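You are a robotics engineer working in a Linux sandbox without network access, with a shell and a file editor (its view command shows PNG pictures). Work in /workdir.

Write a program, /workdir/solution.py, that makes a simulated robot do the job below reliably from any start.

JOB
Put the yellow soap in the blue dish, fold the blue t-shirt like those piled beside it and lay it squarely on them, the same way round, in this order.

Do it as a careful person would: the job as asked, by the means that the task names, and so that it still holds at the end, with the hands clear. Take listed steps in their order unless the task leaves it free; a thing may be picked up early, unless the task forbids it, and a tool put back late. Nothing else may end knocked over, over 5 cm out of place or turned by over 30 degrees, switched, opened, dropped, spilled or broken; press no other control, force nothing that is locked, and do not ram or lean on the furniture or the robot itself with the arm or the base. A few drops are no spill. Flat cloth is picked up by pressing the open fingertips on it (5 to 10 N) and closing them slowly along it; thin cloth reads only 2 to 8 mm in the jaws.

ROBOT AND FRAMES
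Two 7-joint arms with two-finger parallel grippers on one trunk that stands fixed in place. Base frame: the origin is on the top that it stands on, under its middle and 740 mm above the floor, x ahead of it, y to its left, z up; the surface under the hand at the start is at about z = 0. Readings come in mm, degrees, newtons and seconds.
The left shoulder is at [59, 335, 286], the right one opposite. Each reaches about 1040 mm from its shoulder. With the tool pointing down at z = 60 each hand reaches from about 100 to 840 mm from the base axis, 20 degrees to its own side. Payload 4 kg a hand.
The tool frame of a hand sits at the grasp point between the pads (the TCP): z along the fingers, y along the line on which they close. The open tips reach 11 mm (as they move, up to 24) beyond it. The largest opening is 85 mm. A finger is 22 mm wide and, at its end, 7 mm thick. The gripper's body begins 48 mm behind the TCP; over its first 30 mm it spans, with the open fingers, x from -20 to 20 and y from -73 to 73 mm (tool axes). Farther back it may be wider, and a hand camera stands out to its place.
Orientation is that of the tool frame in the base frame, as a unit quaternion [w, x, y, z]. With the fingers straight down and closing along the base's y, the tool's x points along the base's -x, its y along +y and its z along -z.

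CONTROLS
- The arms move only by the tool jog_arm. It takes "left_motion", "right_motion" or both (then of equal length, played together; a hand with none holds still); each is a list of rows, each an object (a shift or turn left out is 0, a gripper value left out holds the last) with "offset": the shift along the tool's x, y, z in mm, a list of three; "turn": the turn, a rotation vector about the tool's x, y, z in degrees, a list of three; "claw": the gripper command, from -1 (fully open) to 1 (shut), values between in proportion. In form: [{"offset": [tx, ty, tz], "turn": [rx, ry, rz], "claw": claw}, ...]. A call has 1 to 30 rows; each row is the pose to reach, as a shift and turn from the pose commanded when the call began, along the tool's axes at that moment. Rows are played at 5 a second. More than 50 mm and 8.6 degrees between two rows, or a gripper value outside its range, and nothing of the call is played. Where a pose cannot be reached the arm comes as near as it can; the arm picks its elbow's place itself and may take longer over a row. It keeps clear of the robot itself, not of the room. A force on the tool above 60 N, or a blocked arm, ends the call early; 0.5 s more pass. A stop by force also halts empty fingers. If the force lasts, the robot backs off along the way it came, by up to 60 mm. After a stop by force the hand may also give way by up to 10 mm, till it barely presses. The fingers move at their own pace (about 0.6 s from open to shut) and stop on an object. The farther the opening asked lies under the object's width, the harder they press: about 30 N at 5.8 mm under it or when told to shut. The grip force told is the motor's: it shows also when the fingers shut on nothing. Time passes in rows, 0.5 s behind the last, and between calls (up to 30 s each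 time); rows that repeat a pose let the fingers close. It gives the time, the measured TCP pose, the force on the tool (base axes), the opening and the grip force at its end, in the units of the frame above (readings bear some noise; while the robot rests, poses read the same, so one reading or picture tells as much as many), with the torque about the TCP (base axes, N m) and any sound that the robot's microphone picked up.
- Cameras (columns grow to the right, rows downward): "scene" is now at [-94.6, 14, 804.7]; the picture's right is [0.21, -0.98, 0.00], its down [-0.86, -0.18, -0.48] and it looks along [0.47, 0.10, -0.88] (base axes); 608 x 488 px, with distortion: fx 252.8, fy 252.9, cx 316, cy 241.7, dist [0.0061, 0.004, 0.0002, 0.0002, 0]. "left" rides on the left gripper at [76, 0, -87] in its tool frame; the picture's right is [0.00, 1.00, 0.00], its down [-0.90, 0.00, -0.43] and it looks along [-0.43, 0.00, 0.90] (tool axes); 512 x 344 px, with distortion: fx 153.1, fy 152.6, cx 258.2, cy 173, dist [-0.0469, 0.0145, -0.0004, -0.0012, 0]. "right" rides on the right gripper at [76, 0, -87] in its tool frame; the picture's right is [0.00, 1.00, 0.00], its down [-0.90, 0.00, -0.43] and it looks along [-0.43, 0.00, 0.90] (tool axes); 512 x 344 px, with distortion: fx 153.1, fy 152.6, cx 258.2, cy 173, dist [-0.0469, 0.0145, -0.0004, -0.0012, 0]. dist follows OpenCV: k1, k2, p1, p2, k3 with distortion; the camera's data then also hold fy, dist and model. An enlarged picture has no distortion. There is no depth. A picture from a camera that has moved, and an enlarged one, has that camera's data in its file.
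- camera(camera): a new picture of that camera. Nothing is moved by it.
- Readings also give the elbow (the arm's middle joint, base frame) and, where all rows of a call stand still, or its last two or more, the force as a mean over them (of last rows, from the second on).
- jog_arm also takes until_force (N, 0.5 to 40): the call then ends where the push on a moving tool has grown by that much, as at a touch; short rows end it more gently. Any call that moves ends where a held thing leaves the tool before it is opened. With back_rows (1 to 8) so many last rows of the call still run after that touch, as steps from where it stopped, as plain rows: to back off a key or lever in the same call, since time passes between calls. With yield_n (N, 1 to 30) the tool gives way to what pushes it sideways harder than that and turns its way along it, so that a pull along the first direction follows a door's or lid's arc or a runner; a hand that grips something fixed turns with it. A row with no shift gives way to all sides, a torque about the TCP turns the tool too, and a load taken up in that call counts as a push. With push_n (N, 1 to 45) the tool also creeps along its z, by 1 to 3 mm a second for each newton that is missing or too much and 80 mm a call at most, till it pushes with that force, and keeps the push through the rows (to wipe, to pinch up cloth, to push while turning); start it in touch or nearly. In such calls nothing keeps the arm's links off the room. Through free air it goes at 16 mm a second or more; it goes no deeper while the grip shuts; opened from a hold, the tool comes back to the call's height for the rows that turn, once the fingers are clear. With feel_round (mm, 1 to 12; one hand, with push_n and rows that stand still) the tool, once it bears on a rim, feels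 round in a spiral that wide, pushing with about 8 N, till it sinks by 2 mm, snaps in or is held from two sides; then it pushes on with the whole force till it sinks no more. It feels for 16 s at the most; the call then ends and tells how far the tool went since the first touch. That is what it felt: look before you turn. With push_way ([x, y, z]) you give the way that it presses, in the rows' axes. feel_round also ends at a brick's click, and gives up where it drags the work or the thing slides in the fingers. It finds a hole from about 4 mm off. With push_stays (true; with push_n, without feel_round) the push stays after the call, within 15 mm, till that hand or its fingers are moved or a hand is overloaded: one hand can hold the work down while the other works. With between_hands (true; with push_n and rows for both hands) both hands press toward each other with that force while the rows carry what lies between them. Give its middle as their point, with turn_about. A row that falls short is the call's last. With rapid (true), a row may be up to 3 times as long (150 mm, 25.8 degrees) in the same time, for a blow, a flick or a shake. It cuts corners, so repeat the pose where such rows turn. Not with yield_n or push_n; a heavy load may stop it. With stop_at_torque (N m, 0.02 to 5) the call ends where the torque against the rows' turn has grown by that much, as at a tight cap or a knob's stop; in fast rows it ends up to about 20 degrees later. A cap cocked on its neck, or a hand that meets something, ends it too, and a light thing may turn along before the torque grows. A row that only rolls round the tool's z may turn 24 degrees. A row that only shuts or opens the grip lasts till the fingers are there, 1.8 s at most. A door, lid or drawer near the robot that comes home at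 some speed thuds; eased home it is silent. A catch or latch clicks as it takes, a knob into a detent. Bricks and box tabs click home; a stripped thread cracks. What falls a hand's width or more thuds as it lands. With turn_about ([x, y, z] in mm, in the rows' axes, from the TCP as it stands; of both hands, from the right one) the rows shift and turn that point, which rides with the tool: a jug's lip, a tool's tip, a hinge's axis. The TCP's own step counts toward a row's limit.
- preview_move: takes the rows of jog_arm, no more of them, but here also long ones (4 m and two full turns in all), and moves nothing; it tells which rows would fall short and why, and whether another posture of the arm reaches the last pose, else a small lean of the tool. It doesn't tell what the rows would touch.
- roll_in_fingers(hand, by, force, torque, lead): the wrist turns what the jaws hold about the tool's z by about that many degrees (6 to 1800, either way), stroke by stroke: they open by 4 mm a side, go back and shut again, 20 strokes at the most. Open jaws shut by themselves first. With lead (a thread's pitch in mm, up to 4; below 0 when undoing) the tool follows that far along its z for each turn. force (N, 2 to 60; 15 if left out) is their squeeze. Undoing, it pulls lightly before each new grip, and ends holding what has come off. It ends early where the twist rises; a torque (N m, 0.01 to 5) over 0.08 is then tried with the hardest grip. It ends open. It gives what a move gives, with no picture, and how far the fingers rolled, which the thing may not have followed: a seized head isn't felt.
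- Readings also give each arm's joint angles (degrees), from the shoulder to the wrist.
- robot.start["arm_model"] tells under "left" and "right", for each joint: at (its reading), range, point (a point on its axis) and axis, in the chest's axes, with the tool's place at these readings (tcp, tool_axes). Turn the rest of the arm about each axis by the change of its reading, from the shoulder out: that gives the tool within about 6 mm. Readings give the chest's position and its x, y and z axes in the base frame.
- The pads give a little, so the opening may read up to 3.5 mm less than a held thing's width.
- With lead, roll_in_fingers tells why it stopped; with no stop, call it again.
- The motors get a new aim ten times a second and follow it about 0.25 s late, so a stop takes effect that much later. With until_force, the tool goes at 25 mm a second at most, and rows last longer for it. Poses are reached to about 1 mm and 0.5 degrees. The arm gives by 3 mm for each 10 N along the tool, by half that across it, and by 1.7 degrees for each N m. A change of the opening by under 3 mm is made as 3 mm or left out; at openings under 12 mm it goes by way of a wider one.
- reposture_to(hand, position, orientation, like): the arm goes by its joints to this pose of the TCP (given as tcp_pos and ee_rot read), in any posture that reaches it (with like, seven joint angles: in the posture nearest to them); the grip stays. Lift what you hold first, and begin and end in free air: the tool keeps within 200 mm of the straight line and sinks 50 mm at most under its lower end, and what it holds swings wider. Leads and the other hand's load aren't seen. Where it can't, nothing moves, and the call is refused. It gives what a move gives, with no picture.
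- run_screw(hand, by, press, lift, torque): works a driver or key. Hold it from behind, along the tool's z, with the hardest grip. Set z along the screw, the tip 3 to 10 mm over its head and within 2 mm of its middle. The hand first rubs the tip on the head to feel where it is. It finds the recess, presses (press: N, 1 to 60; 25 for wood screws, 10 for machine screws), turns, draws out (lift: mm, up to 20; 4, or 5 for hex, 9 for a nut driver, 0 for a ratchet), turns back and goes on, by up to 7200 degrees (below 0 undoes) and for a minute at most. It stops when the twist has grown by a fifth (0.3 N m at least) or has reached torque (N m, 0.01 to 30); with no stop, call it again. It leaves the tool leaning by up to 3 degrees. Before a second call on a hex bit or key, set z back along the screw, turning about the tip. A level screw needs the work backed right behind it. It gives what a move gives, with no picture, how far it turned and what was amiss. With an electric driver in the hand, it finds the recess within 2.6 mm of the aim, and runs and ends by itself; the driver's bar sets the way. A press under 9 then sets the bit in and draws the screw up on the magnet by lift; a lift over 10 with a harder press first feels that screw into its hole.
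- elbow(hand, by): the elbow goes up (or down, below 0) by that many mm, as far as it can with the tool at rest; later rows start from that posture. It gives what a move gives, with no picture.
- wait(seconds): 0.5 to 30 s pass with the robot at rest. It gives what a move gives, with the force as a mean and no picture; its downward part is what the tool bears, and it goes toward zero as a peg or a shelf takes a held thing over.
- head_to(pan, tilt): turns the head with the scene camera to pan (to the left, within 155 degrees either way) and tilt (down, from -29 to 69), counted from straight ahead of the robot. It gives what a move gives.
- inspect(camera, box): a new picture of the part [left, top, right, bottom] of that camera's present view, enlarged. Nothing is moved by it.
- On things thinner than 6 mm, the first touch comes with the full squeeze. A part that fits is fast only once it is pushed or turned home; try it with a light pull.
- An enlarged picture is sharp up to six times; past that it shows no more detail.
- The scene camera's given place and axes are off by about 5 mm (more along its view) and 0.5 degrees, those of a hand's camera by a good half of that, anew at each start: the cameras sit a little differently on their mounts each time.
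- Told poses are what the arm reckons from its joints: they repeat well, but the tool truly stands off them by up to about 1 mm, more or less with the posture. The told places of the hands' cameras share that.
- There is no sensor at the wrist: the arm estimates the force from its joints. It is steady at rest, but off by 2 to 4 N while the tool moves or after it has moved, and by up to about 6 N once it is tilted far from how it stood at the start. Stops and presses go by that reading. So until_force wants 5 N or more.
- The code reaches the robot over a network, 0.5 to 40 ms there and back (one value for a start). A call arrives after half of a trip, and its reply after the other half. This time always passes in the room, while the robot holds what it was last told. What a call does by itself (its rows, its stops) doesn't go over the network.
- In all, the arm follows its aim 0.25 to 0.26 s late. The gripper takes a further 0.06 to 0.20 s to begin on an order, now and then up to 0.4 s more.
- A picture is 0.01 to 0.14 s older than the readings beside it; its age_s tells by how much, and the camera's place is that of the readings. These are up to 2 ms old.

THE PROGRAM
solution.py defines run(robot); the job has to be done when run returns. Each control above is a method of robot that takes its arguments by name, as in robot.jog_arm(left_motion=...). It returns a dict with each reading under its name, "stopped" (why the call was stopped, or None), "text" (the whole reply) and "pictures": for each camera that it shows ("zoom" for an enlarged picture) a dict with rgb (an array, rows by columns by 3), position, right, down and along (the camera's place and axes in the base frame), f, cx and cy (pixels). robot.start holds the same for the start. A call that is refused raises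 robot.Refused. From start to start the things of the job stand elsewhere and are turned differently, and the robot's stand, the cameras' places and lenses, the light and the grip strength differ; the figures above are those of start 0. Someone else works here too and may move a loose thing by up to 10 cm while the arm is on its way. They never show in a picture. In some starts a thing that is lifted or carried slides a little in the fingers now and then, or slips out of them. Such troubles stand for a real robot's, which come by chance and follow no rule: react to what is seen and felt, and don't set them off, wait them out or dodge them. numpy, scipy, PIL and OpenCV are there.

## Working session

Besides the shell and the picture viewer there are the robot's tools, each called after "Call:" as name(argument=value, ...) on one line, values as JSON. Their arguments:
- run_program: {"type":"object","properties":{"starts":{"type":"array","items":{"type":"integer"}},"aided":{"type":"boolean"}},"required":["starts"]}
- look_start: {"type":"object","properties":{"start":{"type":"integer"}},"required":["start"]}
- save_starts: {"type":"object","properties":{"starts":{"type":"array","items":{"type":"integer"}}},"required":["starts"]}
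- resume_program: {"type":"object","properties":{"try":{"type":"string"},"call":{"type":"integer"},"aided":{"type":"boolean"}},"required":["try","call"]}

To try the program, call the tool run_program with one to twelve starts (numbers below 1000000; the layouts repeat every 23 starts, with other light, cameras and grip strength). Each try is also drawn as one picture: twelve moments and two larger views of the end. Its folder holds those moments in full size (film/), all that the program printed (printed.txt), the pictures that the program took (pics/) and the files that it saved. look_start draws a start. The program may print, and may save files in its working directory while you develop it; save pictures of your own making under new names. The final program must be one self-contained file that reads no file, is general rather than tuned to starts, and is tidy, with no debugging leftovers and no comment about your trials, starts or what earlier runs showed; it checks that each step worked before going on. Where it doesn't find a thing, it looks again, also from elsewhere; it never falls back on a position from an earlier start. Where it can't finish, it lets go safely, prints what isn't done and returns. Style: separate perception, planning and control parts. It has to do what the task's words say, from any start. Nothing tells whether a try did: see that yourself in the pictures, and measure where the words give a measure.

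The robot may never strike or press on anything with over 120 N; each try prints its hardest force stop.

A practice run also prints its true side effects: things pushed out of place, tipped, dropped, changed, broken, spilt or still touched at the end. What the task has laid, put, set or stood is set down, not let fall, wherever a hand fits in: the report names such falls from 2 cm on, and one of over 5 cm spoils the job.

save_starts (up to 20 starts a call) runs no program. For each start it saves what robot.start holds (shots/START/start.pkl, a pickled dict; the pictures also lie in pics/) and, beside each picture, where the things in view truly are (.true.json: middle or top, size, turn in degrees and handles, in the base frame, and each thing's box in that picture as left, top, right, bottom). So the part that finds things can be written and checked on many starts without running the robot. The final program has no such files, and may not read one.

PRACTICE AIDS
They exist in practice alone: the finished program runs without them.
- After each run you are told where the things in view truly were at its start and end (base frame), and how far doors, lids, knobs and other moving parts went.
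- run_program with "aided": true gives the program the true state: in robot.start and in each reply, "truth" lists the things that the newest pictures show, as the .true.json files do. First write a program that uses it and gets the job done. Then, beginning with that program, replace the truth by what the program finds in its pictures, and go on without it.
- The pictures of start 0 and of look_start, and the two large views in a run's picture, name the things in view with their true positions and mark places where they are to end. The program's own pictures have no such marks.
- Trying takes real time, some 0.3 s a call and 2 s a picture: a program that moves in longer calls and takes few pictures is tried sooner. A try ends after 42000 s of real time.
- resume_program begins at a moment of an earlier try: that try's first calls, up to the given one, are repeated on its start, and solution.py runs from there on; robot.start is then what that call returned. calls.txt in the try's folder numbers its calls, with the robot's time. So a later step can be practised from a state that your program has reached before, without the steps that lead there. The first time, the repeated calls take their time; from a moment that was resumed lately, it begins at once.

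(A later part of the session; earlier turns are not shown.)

```bash
cd /workdir; md5sum solution.py dev/solution_039.py; wc -l solution.py; ls; ls src dev | head -150
```

```text
61bda1872c78b4026f533b48ea2b79f8  solution.py
61bda1872c78b4026f533b48ea2b79f8  dev/solution_039.py
1273 solution.py
__pycache__
dev
pics
runs
shots
solution.py
src
start0
dev:
back.py
bias.py
chk.py
chk2.py
cl.py
cmp.py
collect.py
corn.py
e1.py
e2.py
e3.py
e4.py
e5.py
ed.py
extra.py
fake.py
fake2.py
fake3.py
feas.py
feas2.py
fin.py
final_030.png
final_031.png
final_039.png
flare.py
fold0.py
fold1.py
grips.sh
hemv.py
kin.py
land.py
last.sh
layroom.py
leans.py
lib0.py
log.py
m.png
m1.png
mont.py
o_air.py
o_plain.py
o_r1.py
o_r2.py
o_r3.py
o_soap.py
o_t1.py
o_v1.py
o_v10.py
o_v2.py
o_v3.py
o_v4.py
o_v5.py
o_v6.py
o_v7.py
o_v8.py
o_v9.py
o_x.py
ortho.py
own.py
pall.py
pk.py
pl.py
prof.py
pshow.py
ptest.py
res.py
room.py
rooms.py
rv.sh
scenes0.png
scenes1.png
sf.py
shear.py
shear2.py
skew.py
slv.py
soapf.py
sol_e5.py
solution_024.py
solution_030.py
solution_031.py
solution_039.py
sq.py
src_024
src_027
src_030
src_031
src_039
st.py
st2.py
stats.py
swd.py
swt.py
swt2.py
swv.py
sym.py
t1.py
tfeas.py
top.py
upk.py
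views.py
vm.py
wing.py
wing2.py
wsrc.py
wvar.py
yawe.py

src:
a_geometry.py
b_perception.py
build.sh
c_arms.py
d_plans.py
e_control.py
f_job.py
```

```bash
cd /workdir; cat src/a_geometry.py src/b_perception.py
```

```text
"""Put the soap in the dish, fold the t-shirt and lay it on the pile.

The parts, in order: geometry, perception, planning, control, and the steps of the job.
Lengths are in mm and angles in degrees, in the base frame; the table top is z = 0.
"""
import contextlib
import itertools
import math
from dataclasses import dataclass, replace

import cv2
import numpy as np
from scipy.spatial.transform import Rotation

HANDS = ('left', 'right')
SIDE = {'left': 1, 'right': -1}
OTHER = {'left': 'right', 'right': 'left'}
FULL_OPENING = 85.0


class Failure(Exception):
    """A step of the job cannot be done."""


# ======================================================================== geometry

UP = np.array([0.0, 0.0, 1.0])


def flat(point):
    return np.array([point[0], point[1], 0.0])


def unit(vector):
    return np.asarray(vector, float) / np.linalg.norm(vector)


def heading(angle):
    return np.array([math.cos(math.radians(angle)), math.sin(math.radians(angle)), 0.0])


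def azimuth(vector):
    return math.degrees(math.atan2(vector[1], vector[0]))


def wrap(angle, period=360.0):
    return (angle + period / 2) % period - period / 2


def turn(axis, angle):
    return Rotation.from_rotvec(np.asarray(axis, float) * angle, degrees=True)


@dataclass
class Frame:
    """Axes on the table: u runs along the yaw and v to the left of it."""
    origin: np.ndarray
    yaw: float

    @property
    def along(self):
        return heading(self.yaw)

    @property
    def across(self):
        return heading(self.yaw + 90)

    def point(self, u, v, z=0.0):
        return flat(self.origin) + u * self.along + v * self.across + z * UP

    def local(self, points):
        return (np.asarray(points)[..., :2] - self.origin[:2]) @ np.array([self.along[:2], self.across[:2]]).T

    def extents(self, points):
        """The least and the greatest (u, v) of the points."""
        return np.percentile(self.local(points), [0, 100], axis=0)


@dataclass
class Box(Frame):
    """A rectangle about the origin, with the height of its top."""
    length: float = 0.0
    width: float = 0.0
    top: float = 0.0

    def outside(self, points):
        """How far the points lie outside the rectangle; negative inside it."""
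        return (np.abs(self.local(points)) - [self.length / 2, self.width / 2]).max(axis=-1)

    def facing(self, yaw):
        """The same rectangle, its axis reversed if that brings it nearer to this yaw."""
        return replace(self, yaw=yaw + wrap(self.yaw - yaw, 180))


@dataclass
class Pose:
    """A pose of the TCP, with the opening to ask for (None keeps the last)."""
    position: np.ndarray
    rotation: Rotation
    opening: float = None

    def shifted(self, shift, opening=None):
        return Pose(self.position + shift, self.rotation, self.opening if opening is None else opening)

    def angle_to(self, other):
        return math.degrees((self.rotation.inv() * other.rotation).magnitude())

    def flipped(self):
        """The same grip with the two fingers exchanged."""
        return replace(self, rotation=self.rotation * turn(UP, 180))


def fingertip_pose(tip, closing, opening, pointing=-UP):
    """The pose that has the middle of the fingertips at `tip`, closing along `closing`."""
    x = unit(np.cross(closing, pointing))
    rotation = Rotation.from_matrix(np.array([x, np.cross(pointing, x), pointing]).T)
    beyond_tcp = 24.3 - 13.3 * (opening / FULL_OPENING) ** 2.2
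    return Pose(tip - beyond_tcp * pointing, rotation, opening)


def in_steps(starts, paths, step, step_turn=8.0):
    """Cut the hands' paths (equally many poses each) into rows that are played together."""
    rows = {hand: [] for hand in paths}
    now = dict(starts)
    for goals in zip(*paths.values()):
        legs = {hand: (goal, goal.position - now[hand].position,
                       (now[hand].rotation.inv() * goal.rotation).as_rotvec(degrees=True))
                for hand, goal in zip(paths, goals)}
        count = max(1, *(math.ceil(max(np.linalg.norm(shift) / step, np.linalg.norm(twist) / step_turn))
                         for _, shift, twist in legs.values()))
        for hand, (goal, shift, twist) in legs.items():
            rows[hand] += [Pose(now[hand].position + shift * k / count,
                                now[hand].rotation * turn(twist, k / count), goal.opening)
                           for k in range(1, count + 1)]
            now[hand] = goal
    return rows


# ======================================================================== perception

CELL = 2.0
VIEW_REACH = 560.0
ABOVE_FINGERS, WHOLE_PICTURE = 0.12, 0.9
RED = 0.14
SOAP_TOP, DISH_TOP, PACKET_TOP, PILE_GUESS, PILE_EDGE = 26.0, 18.0, 20.0, 40.0, 10.0
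CORNER_MARGIN, CUFF_MARGIN = 20.0, 42.0
EDGE_TOLERANCE, STICKING_OUT = 25.0, 15.0


def disc(radius):
    size = 2 * round(radius / CELL) + 1
    return cv2.getStructuringElement(cv2.MORPH_ELLIPSE, (size, size))


def grow(mask, radius):
    return cv2.dilate(mask.astype(np.uint8), disc(radius)) > 0


def drop_thin(mask, radius):
    return cv2.morphologyEx(mask.astype(np.uint8), cv2.MORPH_OPEN, disc(radius)) > 0


@dataclass
class Patch:
    """A connected part of a top view: its cells, its outline on the table, and whether all of it is in view."""
    mask: np.ndarray
    outline: np.ndarray
    whole: bool

    @property
    def area(self):
        return self.mask.sum() * CELL ** 2

    def box(self, top=0.0):
        """The smallest rectangle round it, with the long side as its axis."""
        centre, (length, width), yaw = cv2.minAreaRect(self.outline.astype(np.float32))
        if length < width:
            length, width, yaw = width, length, yaw + 90
        return Box(flat(centre), yaw, length + CELL, width + CELL, top)


@dataclass
class Sighting:
    box: Box
    patch: Patch
    view: 'TopView'


class TopView:
    """A picture laid on a level plane, without the robot's own parts: the balls, and the rows below `free_to`."""

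    def __init__(self, picture, balls, height, free_to=ABOVE_FINGERS):
        self.picture, self.balls, self.height, self.free_to = picture, balls, height, free_to
        camera = np.asarray(picture['position'], float)
        self.corner = camera[:2] - VIEW_REACH
        steps = np.arange(0, 2 * VIEW_REACH, CELL)
        self.cells = np.stack(np.meshgrid(steps, steps), axis=-1) + self.corner
        rays = np.dstack([self.cells, np.full(self.cells.shape[:2], height)]) - camera
        depth = np.maximum(rays @ picture['along'], 1.0)
        x, y = rays @ picture['right'] / depth, rays @ picture['down'] / depth
        k1, k2, p1, p2, k3 = picture['dist']
        r2 = x * x + y * y
        radial = 1 + r2 * (k1 + r2 * (k2 + r2 * k3))
        column = picture['cx'] + picture['f'] * (x * radial + 2 * p1 * x * y + p2 * (r2 + 2 * x * x))
        row = picture['cy'] + picture['fy'] * (y * radial + p1 * (r2 + 2 * y * y) + 2 * p2 * x * y)
        seen = ((r2 < 4) & (y < free_to) & (row >= 0) & (column >= 0)
                & (column <= picture['rgb'].shape[1] - 1)).astype(np.uint8)
        for ball, radius in balls:
            if ball[2] < camera[2] - 2 * radius:
                scale = (camera[2] - height) / (camera[2] - ball[2])
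                centre = (camera[:2] + (ball - camera)[:2] * scale - self.corner) / CELL
                cv2.circle(seen, tuple(round(c) for c in centre), round(radius * scale / CELL), 0, -1)
        self.seen = cv2.copyMakeBorder(seen[1:-1, 1:-1], 1, 1, 1, 1, cv2.BORDER_CONSTANT, value=0) > 0
        smooth = cv2.GaussianBlur(picture['rgb'].astype(np.float32), (0, 0), 0.7) + 4
        self.red, self.green, self.blue = cv2.split(cv2.remap(
            smooth, np.float32(column), np.float32(row), cv2.INTER_LINEAR, borderMode=cv2.BORDER_REPLICATE))
        self.greenness, self.blueness = np.log(self.green / self.red), np.log(self.blue / self.red)
        self.redness = self.blueness - 2 * self.greenness

    def at(self, height):
        return TopView(self.picture, self.balls, height, self.free_to)

    def patches(self, mask, least_area):
        """The connected parts of the mask with their holes filled, the largest first."""
        contours, _ = cv2.findContours((mask & self.seen).astype(np.uint8), cv2.RETR_EXTERNAL, cv2.CHAIN_APPROX_NONE)
        unseen, found = grow(~self.seen, 4), []
        for contour in sorted(contours, key=cv2.contourArea, reverse=True):
            if cv2.contourArea(contour) * CELL ** 2 >= least_area:
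                filled = cv2.drawContours(np.zeros(mask.shape, np.uint8), [contour], -1, 1, -1) > 0
                found.append(Patch(filled, contour[:, 0] * CELL + self.corner, not (filled & unseen).any()))
        return found

    def sharpen(self, patch, feature, margin=8.0):
        """Move the outline to where the feature is halfway between the patch and its surroundings."""
        near = grow(patch.mask, margin)
        around = grow(near, 10) & ~near & self.seen
        if not around.any():
            return patch
        level = (np.median(feature[patch.mask]) + np.median(feature[around])) / 2
        core = ~grow(~patch.mask, margin)
        return (self.patches(drop_thin(core | near & (feature > level), 2), patch.area / 3) or [patch])[0]


def fit_box(patch, yaw, top=0.0):
    """The rectangle along whose sides most of the outline runs, starting from about this yaw."""
    points = patch.outline
    for _ in range(4):
        frame = Frame(flat(points.mean(axis=0)), yaw)
        local = frame.local(points)
        low, high = np.percentile(local, [4, 96], axis=0)
        middle, half = (low + high) / 2, (high - low) / 2
        sides, slopes, weights = np.zeros((2, 2)), [], []
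        for axis, end in itertools.product((0, 1), (0, 1)):
            run, level = local[:, 1 - axis] - middle[1 - axis], local[:, axis]
            on_side = (np.abs(run) < 0.8 * half[1 - axis]) & ((level > middle[axis]) == end)
            run, level = run[on_side], level[on_side]
            slope, sides[axis, end] = fit_line(run, level)
            slopes.append(slope if axis else -slope)
            weights.append(half[1 - axis] ** 2 / (2 + np.std(level - slope * run) ** 2))
        yaw += math.degrees(np.average(slopes, weights=weights))
    return Box(frame.point(*sides.mean(axis=1)), frame.yaw, *(sides[:, 1] - sides[:, 0] + CELL), top)


def fit_packet(patch, yaw):
    """The rectangle of a folded shirt, its axis the one of its four that is nearest to this yaw."""
    return fit_box(patch, yaw + wrap(patch.box().yaw - yaw, 90), PACKET_TOP)


def fit_line(x, y):
    """Slope and intercept of a line that outliers hardly move."""
    if len(np.unique(x)) < 3:
        raise Failure('an edge could not be made out')
    weights = np.ones(len(x))
    for _ in range(8):
        slope, intercept = np.polyfit(x, y, 1, w=weights)
        weights = 1 / np.sqrt(np.maximum(np.abs(y - slope * x - intercept), 1.0))
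    return slope, intercept


def find_pile(view):
    """The pile's top shirt; its axis runs from the collar to the folded edge, next to which the print lies."""
    for patch in view.patches(drop_thin(view.redness > RED, 4), 12000):
        level = np.percentile(view.redness[patch.mask], 60)
        hull = cv2.convexHull(np.argwhere(patch.mask)[:, ::-1].astype(np.int32))
        filled = cv2.fillConvexPoly(np.zeros(patch.mask.shape, np.uint8), hull, 1) > 0
        patch = view.patches(filled, 0)[0]
        box = patch.box()
        if not (130 < box.width and box.length < 330 and patch.area > 0.7 * box.length * box.width):
            continue
        print_cells = view.cells[drop_thin(filled & (view.redness < 0.2 * level), 14)]
        if len(print_cells) * CELL ** 2 > 1200:
            to_print = azimuth(print_cells.mean(axis=0) - box.origin[:2])
            return Sighting(fit_box(patch, to_print + wrap(box.yaw - to_print, 90), view.height), patch, view)
    return None


def find_dish(view):
    """The small, deep blue thing. What lies in it makes it paler."""
    for least in (0.1, 0.4):
        blue = (view.blueness > least) & (view.greenness > least / 2) & (view.blue > 30)
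        for patch in view.patches(drop_thin(blue, 2), 1500):
            box = patch.box()
            deep_blue = (view.blueness[patch.mask] > 0.5).sum() * CELL ** 2 > 200
            if 55 < box.width and box.length < 190 and (deep_blue or patch.whole):
                patch = view.sharpen(patch, view.blue - view.red)
                return Sighting(patch.box(view.height), patch, view)
    return None


def find_soap(view):
    """The pale yellow bar, brighter than its surroundings. It is preferred to a shine in the dish, which is bluer."""
    pale = (view.greenness > -0.19) & (view.blueness < 0.02) & (view.green > np.median(view.green[view.seen]))
    bars = []
    for patch in view.patches(drop_thin(pale, 10), 1500):
        patch = view.sharpen(patch, view.green + view.red - np.maximum(4 * (view.blue - view.red), 0), 4)
        box, around = patch.box(view.height), grow(patch.mask, 24) & ~grow(patch.mask, 8) & view.seen
        if (25 < box.width < 72 and 45 < box.length < 115 and patch.area > 0.64 * box.length * box.width
                and around.any() and np.median(view.red[around]) < 0.87 * np.median(view.red[patch.mask])):
            bars.append(Sighting(box, patch, view))
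    return min(bars, key=lambda bar: (not bar.patch.whole, np.median(view.blueness[bar.patch.mask])), default=None)


def soap_lies_in(dish):
    """Whether the bar shows inside the sighted dish, clear of its rim."""
    soap = find_soap(dish.view.at(SOAP_TOP))
    return soap is not None and dish.box.outside(soap.patch.outline).max() < -2


def dish_is_at(view, dish):
    """Whether as much of the dish as is in view lies where it is expected."""
    free = view.seen & ~grow((view.greenness > -0.19) & (view.blueness < 0.2), 4)
    expected, blue = free & (dish.outside(view.cells) < 0), free & (view.blueness > 0.2) & (view.greenness > 0.1)
    blue &= dish.outside(view.cells) < 25
    return expected.sum() * CELL ** 2 > 2500 and (expected & blue).sum() > 0.78 * (expected | blue).sum()


def cloth_patch(view):
    """The light blue cloth."""
    bluish = (view.greenness > -0.04) & (view.blueness > -0.04) & view.seen
    if not bluish.any():
        return None
    bright = view.green > 0.4 * np.percentile(view.green[bluish], 80)
    patches = [patch for patch in view.patches(drop_thin(bluish & bright, 4), 15000)
               if np.median(view.blueness[patch.mask]) > 0.0]
    return view.sharpen(patches[0], np.where(bright, view.blue - view.red, -255), 6) if patches else None


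def find_cloth(view):
    patch = cloth_patch(view)
    if patch is None:
        return None
    low, high = patch.outline.min(axis=0), patch.outline.max(axis=0)
    return Sighting(Box(flat((low + high) / 2), 0.0, *(high - low)), patch, view)


@dataclass
class Edge:
    """A point on the cloth's edge, and the way out across it."""
    point: np.ndarray
    outward: np.ndarray


def mirror_axis(outline):
    """The yaw from the collar to the hem of a shirt that lies open."""
    points = outline[::6] - outline[::6].mean(axis=0)

    def mismatch(yaw):
        local = Frame(np.zeros(3), yaw).local(points)
        local[:, 1] -= (local[:, 1].min() + local[:, 1].max()) / 2
        return np.linalg.norm(local[:, None] - local * [1, -1], axis=-1).min(axis=1).mean()

    yaw = min(np.arange(0.0, 180, 3), key=mismatch)
    local = Frame(np.zeros(3), yaw).local(points)
    sleeves = local[[local[:, 1].argmin(), local[:, 1].argmax()], 0].mean()
    return wrap(yaw + (180 if sleeves > (local[:, 0].min() + local[:, 0].max()) / 2 else 0))


def side_edge(outline, frame, side):
    """The straight edge on this side (1 is left) of the body's lower half: a point on it near the hem, and its yaw."""
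    u, v = frame.local(outline).T
    hem = np.percentile(u, 95)
    lower = (u < hem - 30) & (u > hem - 0.5 * (hem - u.min()))
    on_edge = lower & (side * (v - v[lower].mean()) > 0)
    slope, level = fit_line(u[on_edge] - hem, v[on_edge])
    return Frame(frame.point(hem, level + side * CELL / 2), frame.yaw + math.degrees(math.atan(slope)))


def end_of(outline, frame, v, end=1):
    """The u at which the cloth ends ahead (or behind, with end = -1) on the line v."""
    local = frame.local(outline)
    nearest = np.abs(local[:, 1] - v)
    levels = end * local[nearest < nearest.min() + 10, 0]
    return end * (np.median(levels[levels > levels.max() - 20]) + CELL / 2)


def find_hem_corner(outline, yaw, side):
    """The side edge next to the hem."""
    edge = side_edge(outline, Frame(np.zeros(3), yaw), side)
    return Edge(edge.point(end_of(outline, edge, -side * 25) - CORNER_MARGIN, 0), side * edge.across)


def find_cuff(outline, yaw, side):
    """The cuff next to its upper corner, if a sleeve stands out on this side."""
    edge = side_edge(outline, Frame(np.zeros(3), yaw), side)
    local = edge.local(outline)
    tip = local[np.argmax(side * local[:, 1])]
    distance = np.linalg.norm(local - tip, axis=1)
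    cuff, top = (local[(distance > 20) & (distance < 85) & (way * (local[:, 0] - tip[0]) > 5)] for way in (1, -1))
    if side * tip[1] < 40 or min(len(cuff), len(top)) < 10:
        return None
    (slope, level), (top_slope, top_level) = fit_line(*cuff.T), fit_line(*top.T)
    corner = np.clip((top_level - level) / (slope - top_slope), tip[0] - 20, tip[0] + 20)
    along = unit(edge.along + slope * edge.across)
    return Edge(edge.point(corner, level + slope * corner + side * CELL / 2) + CUFF_MARGIN * along,
                side * np.cross(UP, along))


def find_swing(before, after, strip):
    """The angle by which the strip has swung about its hem between two views; 0 if its two edges do not agree.

    The edges are compared a quarter of the length from the collar, which is two thirds of it from the hands.
    """
    edges = []
    for patch, side in itertools.product(map(cloth_patch, (before, after)), (1, -1)):
        if patch is None:
            return 0.0
        u, v = strip.local(patch.outline).T
        on_edge = (np.abs(u - u.min() - strip.length / 4) < 45) & (np.abs(side * v - strip.width / 2) < 40)
        if on_edge.sum() < 30:
            return 0.0
        edges.append(v[on_edge].mean())
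    shifts = np.subtract(edges[2:], edges[:2])
    return -math.degrees(shifts.mean() / (strip.length * 2 / 3)) if np.ptp(shifts) < 14 else 0.0


def shows_print(packet, shirt):
    """Whether the shirt's print lies on top, in the half ahead of the packet's middle."""
    view, mask = shirt.view, shirt.patch.mask
    cells = view.cells[drop_thin(mask & (view.blueness < np.median(view.blueness[mask]) - 0.2), 14)]
    return len(cells) * CELL ** 2 > 1200 and packet.local(cells.mean(axis=0))[0] > 0


def find_fault(shirt, pile):
    """What keeps the sighted shirt from lying neatly on the pile as it was sighted before, or None."""
    packet, outline = fit_packet(shirt.patch, pile.box.yaw), shirt.patch.outline
    if not shows_print(packet, shirt):
        return 'it does not lie the same way round as the others'
    pile_edges = pile.box.extents(pile.patch.outline)
    at_widest = np.ptp(packet.extents(outline)[:, 1]) - np.ptp(pile_edges[:, 1])
    if max(abs(packet.length - pile.box.length), abs(packet.width - pile.box.width), at_widest) > EDGE_TOLERANCE:
        return 'its size is not that of the others'
    if np.abs(pile.box.extents(outline) - pile_edges).max() > EDGE_TOLERANCE:
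        return 'its edges are off those of the pile'
    without_collar = outline[packet.local(outline)[:, 0] > -packet.length / 2]
    return 'a part of it sticks out' if packet.outside(without_collar).max() > STICKING_OUT else None
```

```bash
cd /workdir; cat src/c_arms.py src/d_plans.py
```

```text
# ======================================================================== planning: the arms

UPPER_ARM, FOREARM, HAND_LENGTH = 420.8, 314.3, 309.6
CAMERA_OFFSET = np.array([76.0, 0.0, -87.0])
GRIPPER_BALLS = np.array([[0, 25, -65], [0, -25, -65], [76, 0, -95], [55, 0, -155], [0, 0, 0]])
BALL_RADII = np.array([50.0] * 5 + [46] * 8 + [42] * 7 + [44] * 5 + [40, 40, 32, 36, 22])
COLUMN, LINKS, WRIST_ON, CAMERA_BALLS = slice(0, 5), slice(5, 25), slice(20, None), slice(27, 29)
MAST, MAST_RADIUS = np.array([-30.0, 0.0]), 40.0
BACK_LIMIT = -150.0
SWIVELS = (-70, -50, -30, -10, 10, 30, 50, 70)
LIMIT_WEIGHTS = np.array([2, 3, 2, 8, 2, 3, 2])
TRAVEL_HEIGHT, SAFE_ROOM = 120.0, 20.0


def axis_turn(axis, angle):
    x, y, z = axis
    cross = np.array([[0, -z, y], [z, 0, -x], [-y, x, 0]])
    return np.eye(3) + math.sin(angle) * cross + (1 - math.cos(angle)) * cross @ cross


def euler_zyz(matrix, sign):
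    return (math.atan2(sign * matrix[1, 2], sign * matrix[0, 2]), sign * math.acos(np.clip(matrix[2, 2], -1, 1)),
            math.atan2(sign * matrix[2, 1], -sign * matrix[2, 0]))


class Arm:
    """One arm's kinematics, and its shape as a string of balls."""

    def __init__(self, start, hand):
        model = start['arm_model'][hand]
        axes, chest = np.array(start['chest axes'], float).T, np.array(start['chest position'], float)
        self.at, self.range = np.array(model['at']), np.array(model['range'])
        self.points = np.array(model['point']) @ axes.T + chest
        self.axes = np.array([unit(axes @ axis) for axis in model['axis']])
        self.tcp, self.tool = axes @ model['tcp'] + chest, axes @ np.array(model['tool_axes']).T
        self.shoulder = flat(self.points[0]) + UP * self.points[1][2]

    def forward(self, joints):
        """The TCP, the tool's axes, and a point and the axis of each joint."""
        rotation, shift, points, axes = np.eye(3), np.zeros(3), [], []
        for point, axis, angle in zip(self.points, self.axes, np.radians(joints - self.at)):
            points.append(rotation @ point + shift)
            axes.append(rotation @ axis)
            step = axis_turn(axis, angle)
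            shift, rotation = shift + rotation @ (point - step @ point), rotation @ step
        return rotation @ self.tcp + shift, rotation @ self.tool, np.array(points), np.array(axes)

    def solve(self, joints, pose):
        """The joint angles for the pose that are nearest to the given ones, and whether they reach it."""
        joints, goal = np.array(joints, float), pose.rotation.as_matrix()
        for _ in range(12):
            tcp, tool, points, axes = self.forward(joints)
            error = np.r_[(pose.position - tcp) / 300, Rotation.from_matrix(goal @ tool.T).as_rotvec()]
            if np.abs(error).max() < 1e-3:
                return joints, True
            jacobian = np.vstack([np.cross(axes, tcp - points).T / 300, axes.T])
            step = jacobian.T @ np.linalg.solve(jacobian @ jacobian.T + 1e-4 * np.eye(6), error)
            joints += np.degrees(step * min(1, 0.3 / np.abs(step).max()))
        return joints, False

    def posture(self, pose, swivel):
        """Joint angles for the pose, the elbow swung outward from straight up by `swivel`."""
        sense, tool = -self.axes[0][2], pose.rotation.as_matrix()
        to_wrist = pose.position - tool[:, 2] * HAND_LENGTH - self.shoulder
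        line, span = unit(to_wrist), np.clip(np.linalg.norm(to_wrist), 200, UPPER_ARM + FOREARM - 1)
        bend = turn(line, -sense * swivel).apply(unit(UP - line * line[2]))
        ahead = (UPPER_ARM ** 2 - FOREARM ** 2 + span ** 2) / (2 * span)
        upper = (line * ahead + bend * math.sqrt(UPPER_ARM ** 2 - ahead ** 2)) / UPPER_ARM
        fore = (line * span - upper * UPPER_ARM) / FOREARM
        hinge = unit(np.cross(upper, fore))
        q1, q2, q3 = euler_zyz(np.c_[np.cross(hinge, upper), hinge, upper], 1 if upper[:2] @ line[:2] > -0.25 else -1)
        wrist = np.c_[np.cross(hinge, fore), hinge, fore].T @ tool @ np.diag([-1.0, -1, 1])
        q5, q6, q7 = euler_zyz(wrist, 1 if abs(euler_zyz(wrist, 1)[0]) <= 1.7 else -1)
        q4 = math.acos(np.clip(upper @ fore, -1, 1))
        return self.solve(np.degrees([-sense * q1, q2, sense * q3, q4, sense * q5, q6, sense * q7]), pose)[0]

    def balls(self, joints):
        tcp, tool, points, _ = self.forward(joints)
        shoulder, elbow, wrist = points[1], points[3], points[5]
        return np.vstack([np.linspace(flat(shoulder), shoulder, 5), np.linspace(shoulder, elbow, 9)[1:],
                          np.linspace(elbow, wrist, 9)[1:-1], np.linspace(wrist, tcp - 110 * tool[:, 2], 5),
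                          tcp + GRIPPER_BALLS @ tool.T])

    def sweep(self, joints, path):
        """Follow the path from these joint angles as the arm's controller would. Gives None where it cannot."""
        track, room = [], math.inf
        for pose in path:
            joints, reached = self.solve(joints, pose)
            track.append(joints)
            to_limit = np.minimum(joints - self.range[:, 0], self.range[:, 1] - joints) * LIMIT_WEIGHTS
            room = min(room, to_limit.min())
            if room < -40 or not reached:
                return None
        balls = np.array([self.balls(joints) for joints in track])
        return Sweep(path, track, balls, min(room, room_around(balls)))

    def trip(self, joints, pose, goal):
        """The way to the start of the goal's sweep. The posture is changed on arrival, or first if that is safer."""
        path = self.swing(pose, goal.path[0])
        trips = []
        for known, order in ((joints, 1), (goal.joints[0], -1)):
            if sweep := self.sweep(known, path[::order]):
                track = sweep.joints[::order]
                changes = np.vstack([np.linspace(joints, track[0], 5), np.linspace(track[-1], goal.joints[0], 5)])
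                balls = np.concatenate([sweep.balls, [self.balls(between) for between in changes]])
                trips.append(Sweep(path, track, balls, min(sweep.room, room_around(balls))))
                if trips[-1].room > SAFE_ROOM:
                    break
        blind = Sweep(path, [joints], np.array([self.balls(joints), goal.balls[0]]), -math.inf)
        return max(trips, key=lambda trip: trip.room, default=blind)

    def polar(self, pose):
        """A pose as radius, azimuth and height about the shoulder, the tool's spin, and its lean (a vector)."""
        offset = pose.position - flat(self.shoulder)
        local = turn(UP, -azimuth(offset)) * pose.rotation
        fingers = local.apply(UP)
        lean = np.cross(-UP, fingers)
        lean *= math.degrees(math.acos(np.clip(-fingers[2], -1, 1))) / max(np.linalg.norm(lean), 1e-9)
        spin = azimuth((turn(lean, -1) * local).apply([1, 0, 0]))
        return np.r_[np.linalg.norm(offset[:2]), azimuth(offset), offset[2], spin, lean]

    def swing(self, start, goal):
        """A way through the air, round the shoulder, that keeps the last joint within its range."""
        first, last = self.polar(start), self.polar(goal)
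        count = 2 + int(np.abs((last - first) / [38, 4.5, 38, 7, 7, 7, 7]).max())
        return [Pose(flat(self.shoulder) + radius * heading(angle) + max(height, TRAVEL_HEIGHT) * UP,
                     turn(UP, angle) * turn(lean, 1) * turn(UP, spin) * turn([1, 0, 0], 180), goal.opening)
                for radius, angle, height, spin, *lean in np.linspace(first, last, count)] + [goal]


@dataclass
class Sweep:
    """A path, the joint angles and balls along it, and the least room left on the way."""
    path: list
    joints: list
    balls: np.ndarray
    room: float


def gap(first, second, first_part=slice(None), second_part=slice(None)):
    """The least room between two strings of balls, moment by moment."""
    distance = np.linalg.norm(first[..., first_part, None, :] - second[..., None, second_part, :], axis=-1)
    return (distance - BALL_RADII[first_part, None] - BALL_RADII[second_part]).min()


def room_around(balls):
    """The least room that an arm leaves to the table, the wall behind it, the head's mast and its own column."""
    to_mast = np.linalg.norm(balls[..., :2] - MAST, axis=-1) - BALL_RADII - MAST_RADIUS
    to_table, to_wall = balls[..., 2] - BALL_RADII, balls[..., 0] - BALL_RADII - BACK_LIMIT
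    return min(to_mast.min(), to_wall.min(), to_table[:, LINKS].min(), to_table[:, CAMERA_BALLS].min(),
               gap(balls, balls, COLUMN, WRIST_ON))


def choose_postures(arms, joints, paths, may_flip=True):
    """For paths that are played together, the finger order and elbow of each arm that leave the most room."""
    options = []
    for hand, path in in_steps({hand: path[0] for hand, path in paths.items()}, paths, 60.0, 12.0).items():
        arm = arms[hand]
        ways = [path, [pose.flipped() for pose in path]] if may_flip else [path]
        options.append([(sweep, 0.1 * abs(swivel - 10) + 0.03 * np.abs(sweep.joints[0] - joints[hand]).max())
                        for way in ways if abs(arm.polar(way[0])[3]) < 150
                        for swivel in SWIVELS if (sweep := arm.sweep(arm.posture(way[0], swivel), way))])
    best, best_score, best_room = None, -math.inf, -math.inf
    for (first, first_cost), (second, second_cost) in itertools.product(*options):
        room = min(first.room, second.room, gap(first.balls, second.balls))
        score = min(room, 60) - first_cost - second_cost
        if score > best_score:
            best, best_score, best_room = dict(zip(paths, (first, second))), score, room
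    return best, best_room


def choose_trips(arms, joints, poses, sweeps):
    """The arms' ways to the starts of their sweeps, in the better order, and the room left between the arms."""
    trips = {hand: arms[hand].trip(joints[hand], poses[hand], sweeps[hand]) for hand in HANDS}
    rooms = {(first, second): min(gap(trips[first].balls, arms[second].balls(joints[second])),
                                  gap(trips[second].balls, sweeps[first].balls[0]))
             for first, second in itertools.permutations(HANDS)}
    order = max(rooms, key=rooms.get)
    room = min(rooms[order], *(trip.room + SAFE_ROOM for trip in trips.values()))
    return {hand: trips[hand] for hand in order}, room


def camera_pose(arm, spot, height, facing=None):
    """The pose that has the hand's camera at this height, with the spot in the middle of its free view."""
    ahead = heading(azimuth(spot - arm.shoulder) if facing is None else facing)
    position = flat(spot) + (0.08 * height - CAMERA_OFFSET[0]) * ahead + (height + CAMERA_OFFSET[2]) * UP
    return Pose(position, turn(UP, azimuth(ahead)) * turn([1, 0, 0], 180), FULL_OPENING)


def rest_pose(arm):
    return camera_pose(arm, flat(arm.shoulder) + [380, 0.35 * arm.shoulder[1], 0], 320)


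# ======================================================================== planning: the moves

@dataclass(frozen=True)
class Pinch:
    """How an edge of cloth is taken and put down."""
    opening: float      # of the fingers as they come down astride the edge
    inset: float        # of the inner finger from the edge
    thickness: float    # of the cloth under the inner finger
    tilt: float         # of the fingers, so that the outer one reaches the table and catches every layer
    landing: float      # height of the fingertips over the support when they let go
    pitch: float        # of the fingers, back toward the cloth, when they let go
    release: tuple      # way ahead, rise and opening: the trailing finger lays the edge flat and leaves


WIPE = ((0, 0, 0), (0, 0, 16), (12, 0, 40), (45, 0, 40), (35, 20, 40), (35, 85, 40))
SLIP_OUT = ((0, 0, 0), (0, 0, 16), (12, 3, 40), (20, 10, 40), (45, 12, 40), (38, 30, 40), (38, 85, 40))
SIDE_PINCH = Pinch(opening=40, inset=28, thickness=3, tilt=4.5, landing=12, pitch=0, release=WIPE)
HEM_PINCH = Pinch(opening=52, inset=38, thickness=7, tilt=7, landing=24, pitch=0, release=WIPE)
PACKET_PINCH = Pinch(opening=54, inset=38, thickness=10, tilt=0, landing=18, pitch=30, release=SLIP_OUT)
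HOVER = 100.0
SPREAD, HEM_TAPER = 7.5, 5.5
HEM_MARGIN, COLLAR_ROOM, HANDS_APART = 30.0, 128.0, 142.0
PACKET_MARGIN, PACKET_STUB, PACKET_LEAN, PACKET_DRAG = 36.0, 22.0, 28.0, 13.0
CARRY_RISE, LAY_RISE, ROUND_FINGERTIP = 48.0, 19.0, 16.0
PAST_COLUMN, OVER_PILE = 250.0, 30.0


@dataclass
class ClothPath:
    """One hand's poses for each stage of a move of cloth."""
    reach: list
    pinch: list
    lift: list
    carry: list
    release: list

    def outline(self):
        return self.reach + self.lift + self.carry + self.release


def descent(touch):
    return [touch.shifted(HOVER * UP), touch.shifted(20 * UP), touch]


def edge_grip(edge, outward, pinch, fingers=-UP):
    """Come down astride the edge, and close slowly toward the inner finger."""
    lower_corner, tilt = 11 * np.linalg.norm(fingers[:2]), turn(np.cross(UP, outward), pinch.tilt)
    middle = flat(edge) + outward * (pinch.opening / 2 - pinch.inset) + (pinch.thickness + 2 + lower_corner) * UP
    touch = fingertip_pose(middle, tilt.apply(outward), pinch.opening, tilt.apply(fingers))
    openings = [pinch.opening, *np.linspace(pinch.opening, 13, round((pinch.opening - 9) / 4)), 0, 0, 0]
    shifts = np.linspace(0, pinch.opening / 2 - 2, len(openings) + 1)[1:]
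    return descent(touch), [touch.shifted(-outward * shift, opening) for shift, opening in zip(shifts, openings)]


def plan_flap(edge, outward, crease, toward_flap, pinch, drag):
    """Take the edge, pull the cloth by `drag`, and lay the edge down at its mirror image across the crease."""
    reach, closing = edge_grip(edge, outward, pinch)
    held = flat(edge) - outward * pinch.inset + drag
    radius = (held - drag - crease) @ toward_flap
    swing = 2 * wrap(azimuth(toward_flap) - azimuth(outward))
    lift = [fingertip_pose(held + shift + (pinch.thickness + 7) * UP, outward, 0) for shift in (-drag, 0)]
    carry = []
    for share in np.linspace(0, 1, 7)[1:]:
        cos, sin = math.cos(share * math.pi), math.sin(share * math.pi)
        slack = radius / (abs(cos) ** 1.3 + abs(sin) ** 1.3) ** (1 / 1.3)
        tip = held + toward_flap * (slack * cos - radius) + (pinch.landing + 0.9 * slack * sin) * UP
        back = turn(UP, swing * share).apply(outward)
        pitch = turn(np.cross(back, UP), pinch.pitch * share)
        carry.append(fingertip_pose(tip, pitch.apply(back), 0, pitch.apply(-UP)))
    release = [carry[-1].shifted(rise * UP - ahead * toward_flap, opening) for ahead, rise, opening in pinch.release]
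    return ClothPath(reach, closing, lift, carry, release)


def plan_side_fold(hem_corner, cuff, crease, side, drag):
    """The hand on that side takes the hem's corner, and the other one reaches across for the sleeve.

    What lies folded already is left alone. The hem goes in a little farther, so that it will lie hidden.
    """
    outward = side * crease.across
    near = 'left' if outward[1] > 0 else 'right'
    grips = {near: (hem_corner, crease.origin - HEM_TAPER * outward), OTHER[near]: (cuff, crease.origin)}
    return {hand: plan_flap(edge.point, edge.outward, line, outward, SIDE_PINCH, drag)
            for hand, (edge, line) in grips.items() if edge and (edge.point - line) @ outward > SIDE_PINCH.inset + 10}


def plan_hem_fold(strip, outline, swing=0.0):
    """Both hands take the hem, draw the collar away from the robot, and lay the hem on it.

    `swing` is the angle by which the strip has turned about the hands in being drawn.
    """
    collar, held = strip.local(outline)[:, 0].min(), strip.length / 2 - HEM_PINCH.inset
    drag = max(COLLAR_ROOM - strip.point(collar, 0)[0], 10) * strip.along
    swung = Frame(strip.point(held, 0), strip.yaw + swing)
    paths = {}
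    for hand in HANDS:
        v = SIDE[hand] * max(strip.width / 2 - HEM_MARGIN, HANDS_APART / 2)
        hem = end_of(outline, strip, v)
        crease = swung.point((hem + collar) / 2 - held, v)
        paths[hand] = plan_flap(strip.point(hem, v), strip.along, crease, swung.along, HEM_PINCH, drag)
    return paths


def plan_turn(packet, goal, angle):
    """Open fingers come down on the packet's middle, and slide it to the goal as they turn."""
    touch = fingertip_pose(packet.point(0, 0, packet.top), packet.across, FULL_OPENING)
    slide = [Pose(touch.position + flat(goal - packet.origin) * share, turn(UP, angle * share) * touch.rotation)
             for share in np.linspace(0, 1, 7)[1:]]
    return ClothPath(descent(touch), [], [], [touch] * 5 + slide, [slide[-1].shifted(HOVER * UP)])


def finger_way(frame, lean, pitch):
    """Fingers leaned from straight down toward the frame's left, and pitched toward its back."""
    lean, pitch = np.radians(lean), np.radians(pitch)
    return (np.multiply.outer(np.sin(lean), frame.across) - np.multiply.outer(np.cos(lean) * np.sin(pitch), frame.along)
            - np.multiply.outer(np.cos(lean) * np.cos(pitch), UP))


def reaching_pose(arms, hand, tip, frame, lean, pitch):
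    """The hold on an edge across the frame that is nearest to this lean and pitch and within the arm's reach."""
    leans, pitches = (grid.ravel() for grid in np.meshgrid(np.arange(-74, 76, 2.0), np.arange(-50, 82, 2.0)))
    ways = finger_way(frame, leans, pitches)
    wrists = tip - (HAND_LENGTH + 24) * ways
    shoulder, other_column = arms[hand].shoulder, arms[OTHER[hand]].shoulder[:2]
    span = np.linalg.norm(wrists - shoulder, axis=1)
    links = np.concatenate([np.linspace(tip - 90 * ways, wrists, 6), np.linspace(wrists, shoulder, 12)])
    to_column = np.linalg.norm(links[..., :2] - other_column, axis=-1).min(axis=0)
    lack = np.maximum([span - (UPPER_ARM + FOREARM - 25), 290 - span, 135 - to_column, tip[2] + 90 - wrists[:, 2]], 0)
    best = np.argmin(200 * lack.sum(axis=0) + (leans - lean) ** 2 + 0.4 * (pitches - pitch) ** 2)
    return fingertip_pose(tip, -turn(frame.across, pitches[best]).apply(frame.along), 0, ways[best])


def plan_lay(arms, hand, packet, outline, pile):
    """Lift the packet by the folded edge at its back, and lay it on the pile from the collar on.

    That turns it over. The hands come down on a slant, so that the collar trails and the cloth is taut at the end.
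    The hand that is farther from the pile leans, to reach past the other arm. Where it cannot pitch back as it
    should, the cloth runs round its trailing finger: so it stops short, and rises as it opens.
    """
    pinch, pile_side = PACKET_PINCH, np.sign(pile.origin[1])
    lean = 0.0 if SIDE[hand] == pile_side else pile_side * PACKET_LEAN
    v = SIDE[hand] * (packet.width / 2 - PACKET_MARGIN)
    edge, hang = end_of(outline, packet, v, -1), packet.length - PACKET_STUB
    high, low = pile.top + hang + CARRY_RISE, pile.top + pinch.landing + 11 * math.sin(math.radians(abs(lean)))
    first, last = -packet.length / 2 - PACKET_DRAG, packet.length / 2 - PACKET_STUB
    past_column = Frame(flat(arms['left'].shoulder) * [1, pile_side, 0] + [PAST_COLUMN, 0, 0],
                        packet.yaw + wrap(pile.yaw - packet.yaw) / 2)

    def held(frame, u, z, pitch=0.0):
        return reaching_pose(arms, hand, frame.point(u, v, z), frame, lean, pitch)

    reach, closing = edge_grip(packet.point(edge, v), -packet.along, pinch, finger_way(packet, lean, 0))
    lift, *carry = [held(packet, edge + pinch.inset + hang * ahead, z)
                    for ahead, z in ((0, 30), (0.15, 30 + 0.45 * hang), (0.3, 30 + 0.85 * hang), (0.3, high))]
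    carry += [held(past_column, 0, high), held(pile, OVER_PILE, high), *[held(pile, first, high)] * 7]
    pitch_lost = math.sin(math.radians(pinch.pitch)) - held(pile, last, low, pinch.pitch).rotation.apply([0, 1, 0])[2]
    last -= ROUND_FINGERTIP * pitch_lost
    slant = np.linspace((first, pile.top + hang + LAY_RISE, 0), (last, low, pinch.pitch), 7)
    carry += [held(pile, *place) for place in slant]
    release = [replace(held(pile, last + ahead, low + rise + pitch_lost * opening / 2, pinch.pitch), opening=opening)
               for ahead, rise, opening in pinch.release]
    return ClothPath(reach, closing, [lift], carry, release)


SOAP_GRIP_HEIGHT, SOAP_LIFT = 6.0, 46.0


def soap_hold(box, height, width):
    """The hold on a bar of this width that lies as the box does, with the fingertips at this height."""
    return replace(fingertip_pose(box.point(0, 0, height), -box.across, width), opening=0)


def soap_lift(soap, dish, pile):
    """How far to lift the bar: little, but enough for the things on the way."""
    passes_pile = pile.outside(np.linspace(soap.origin, dish.origin, 20)).min() < soap.length / 2 + 15
    return max(SOAP_LIFT, passes_pile * (pile.top + 12))
```

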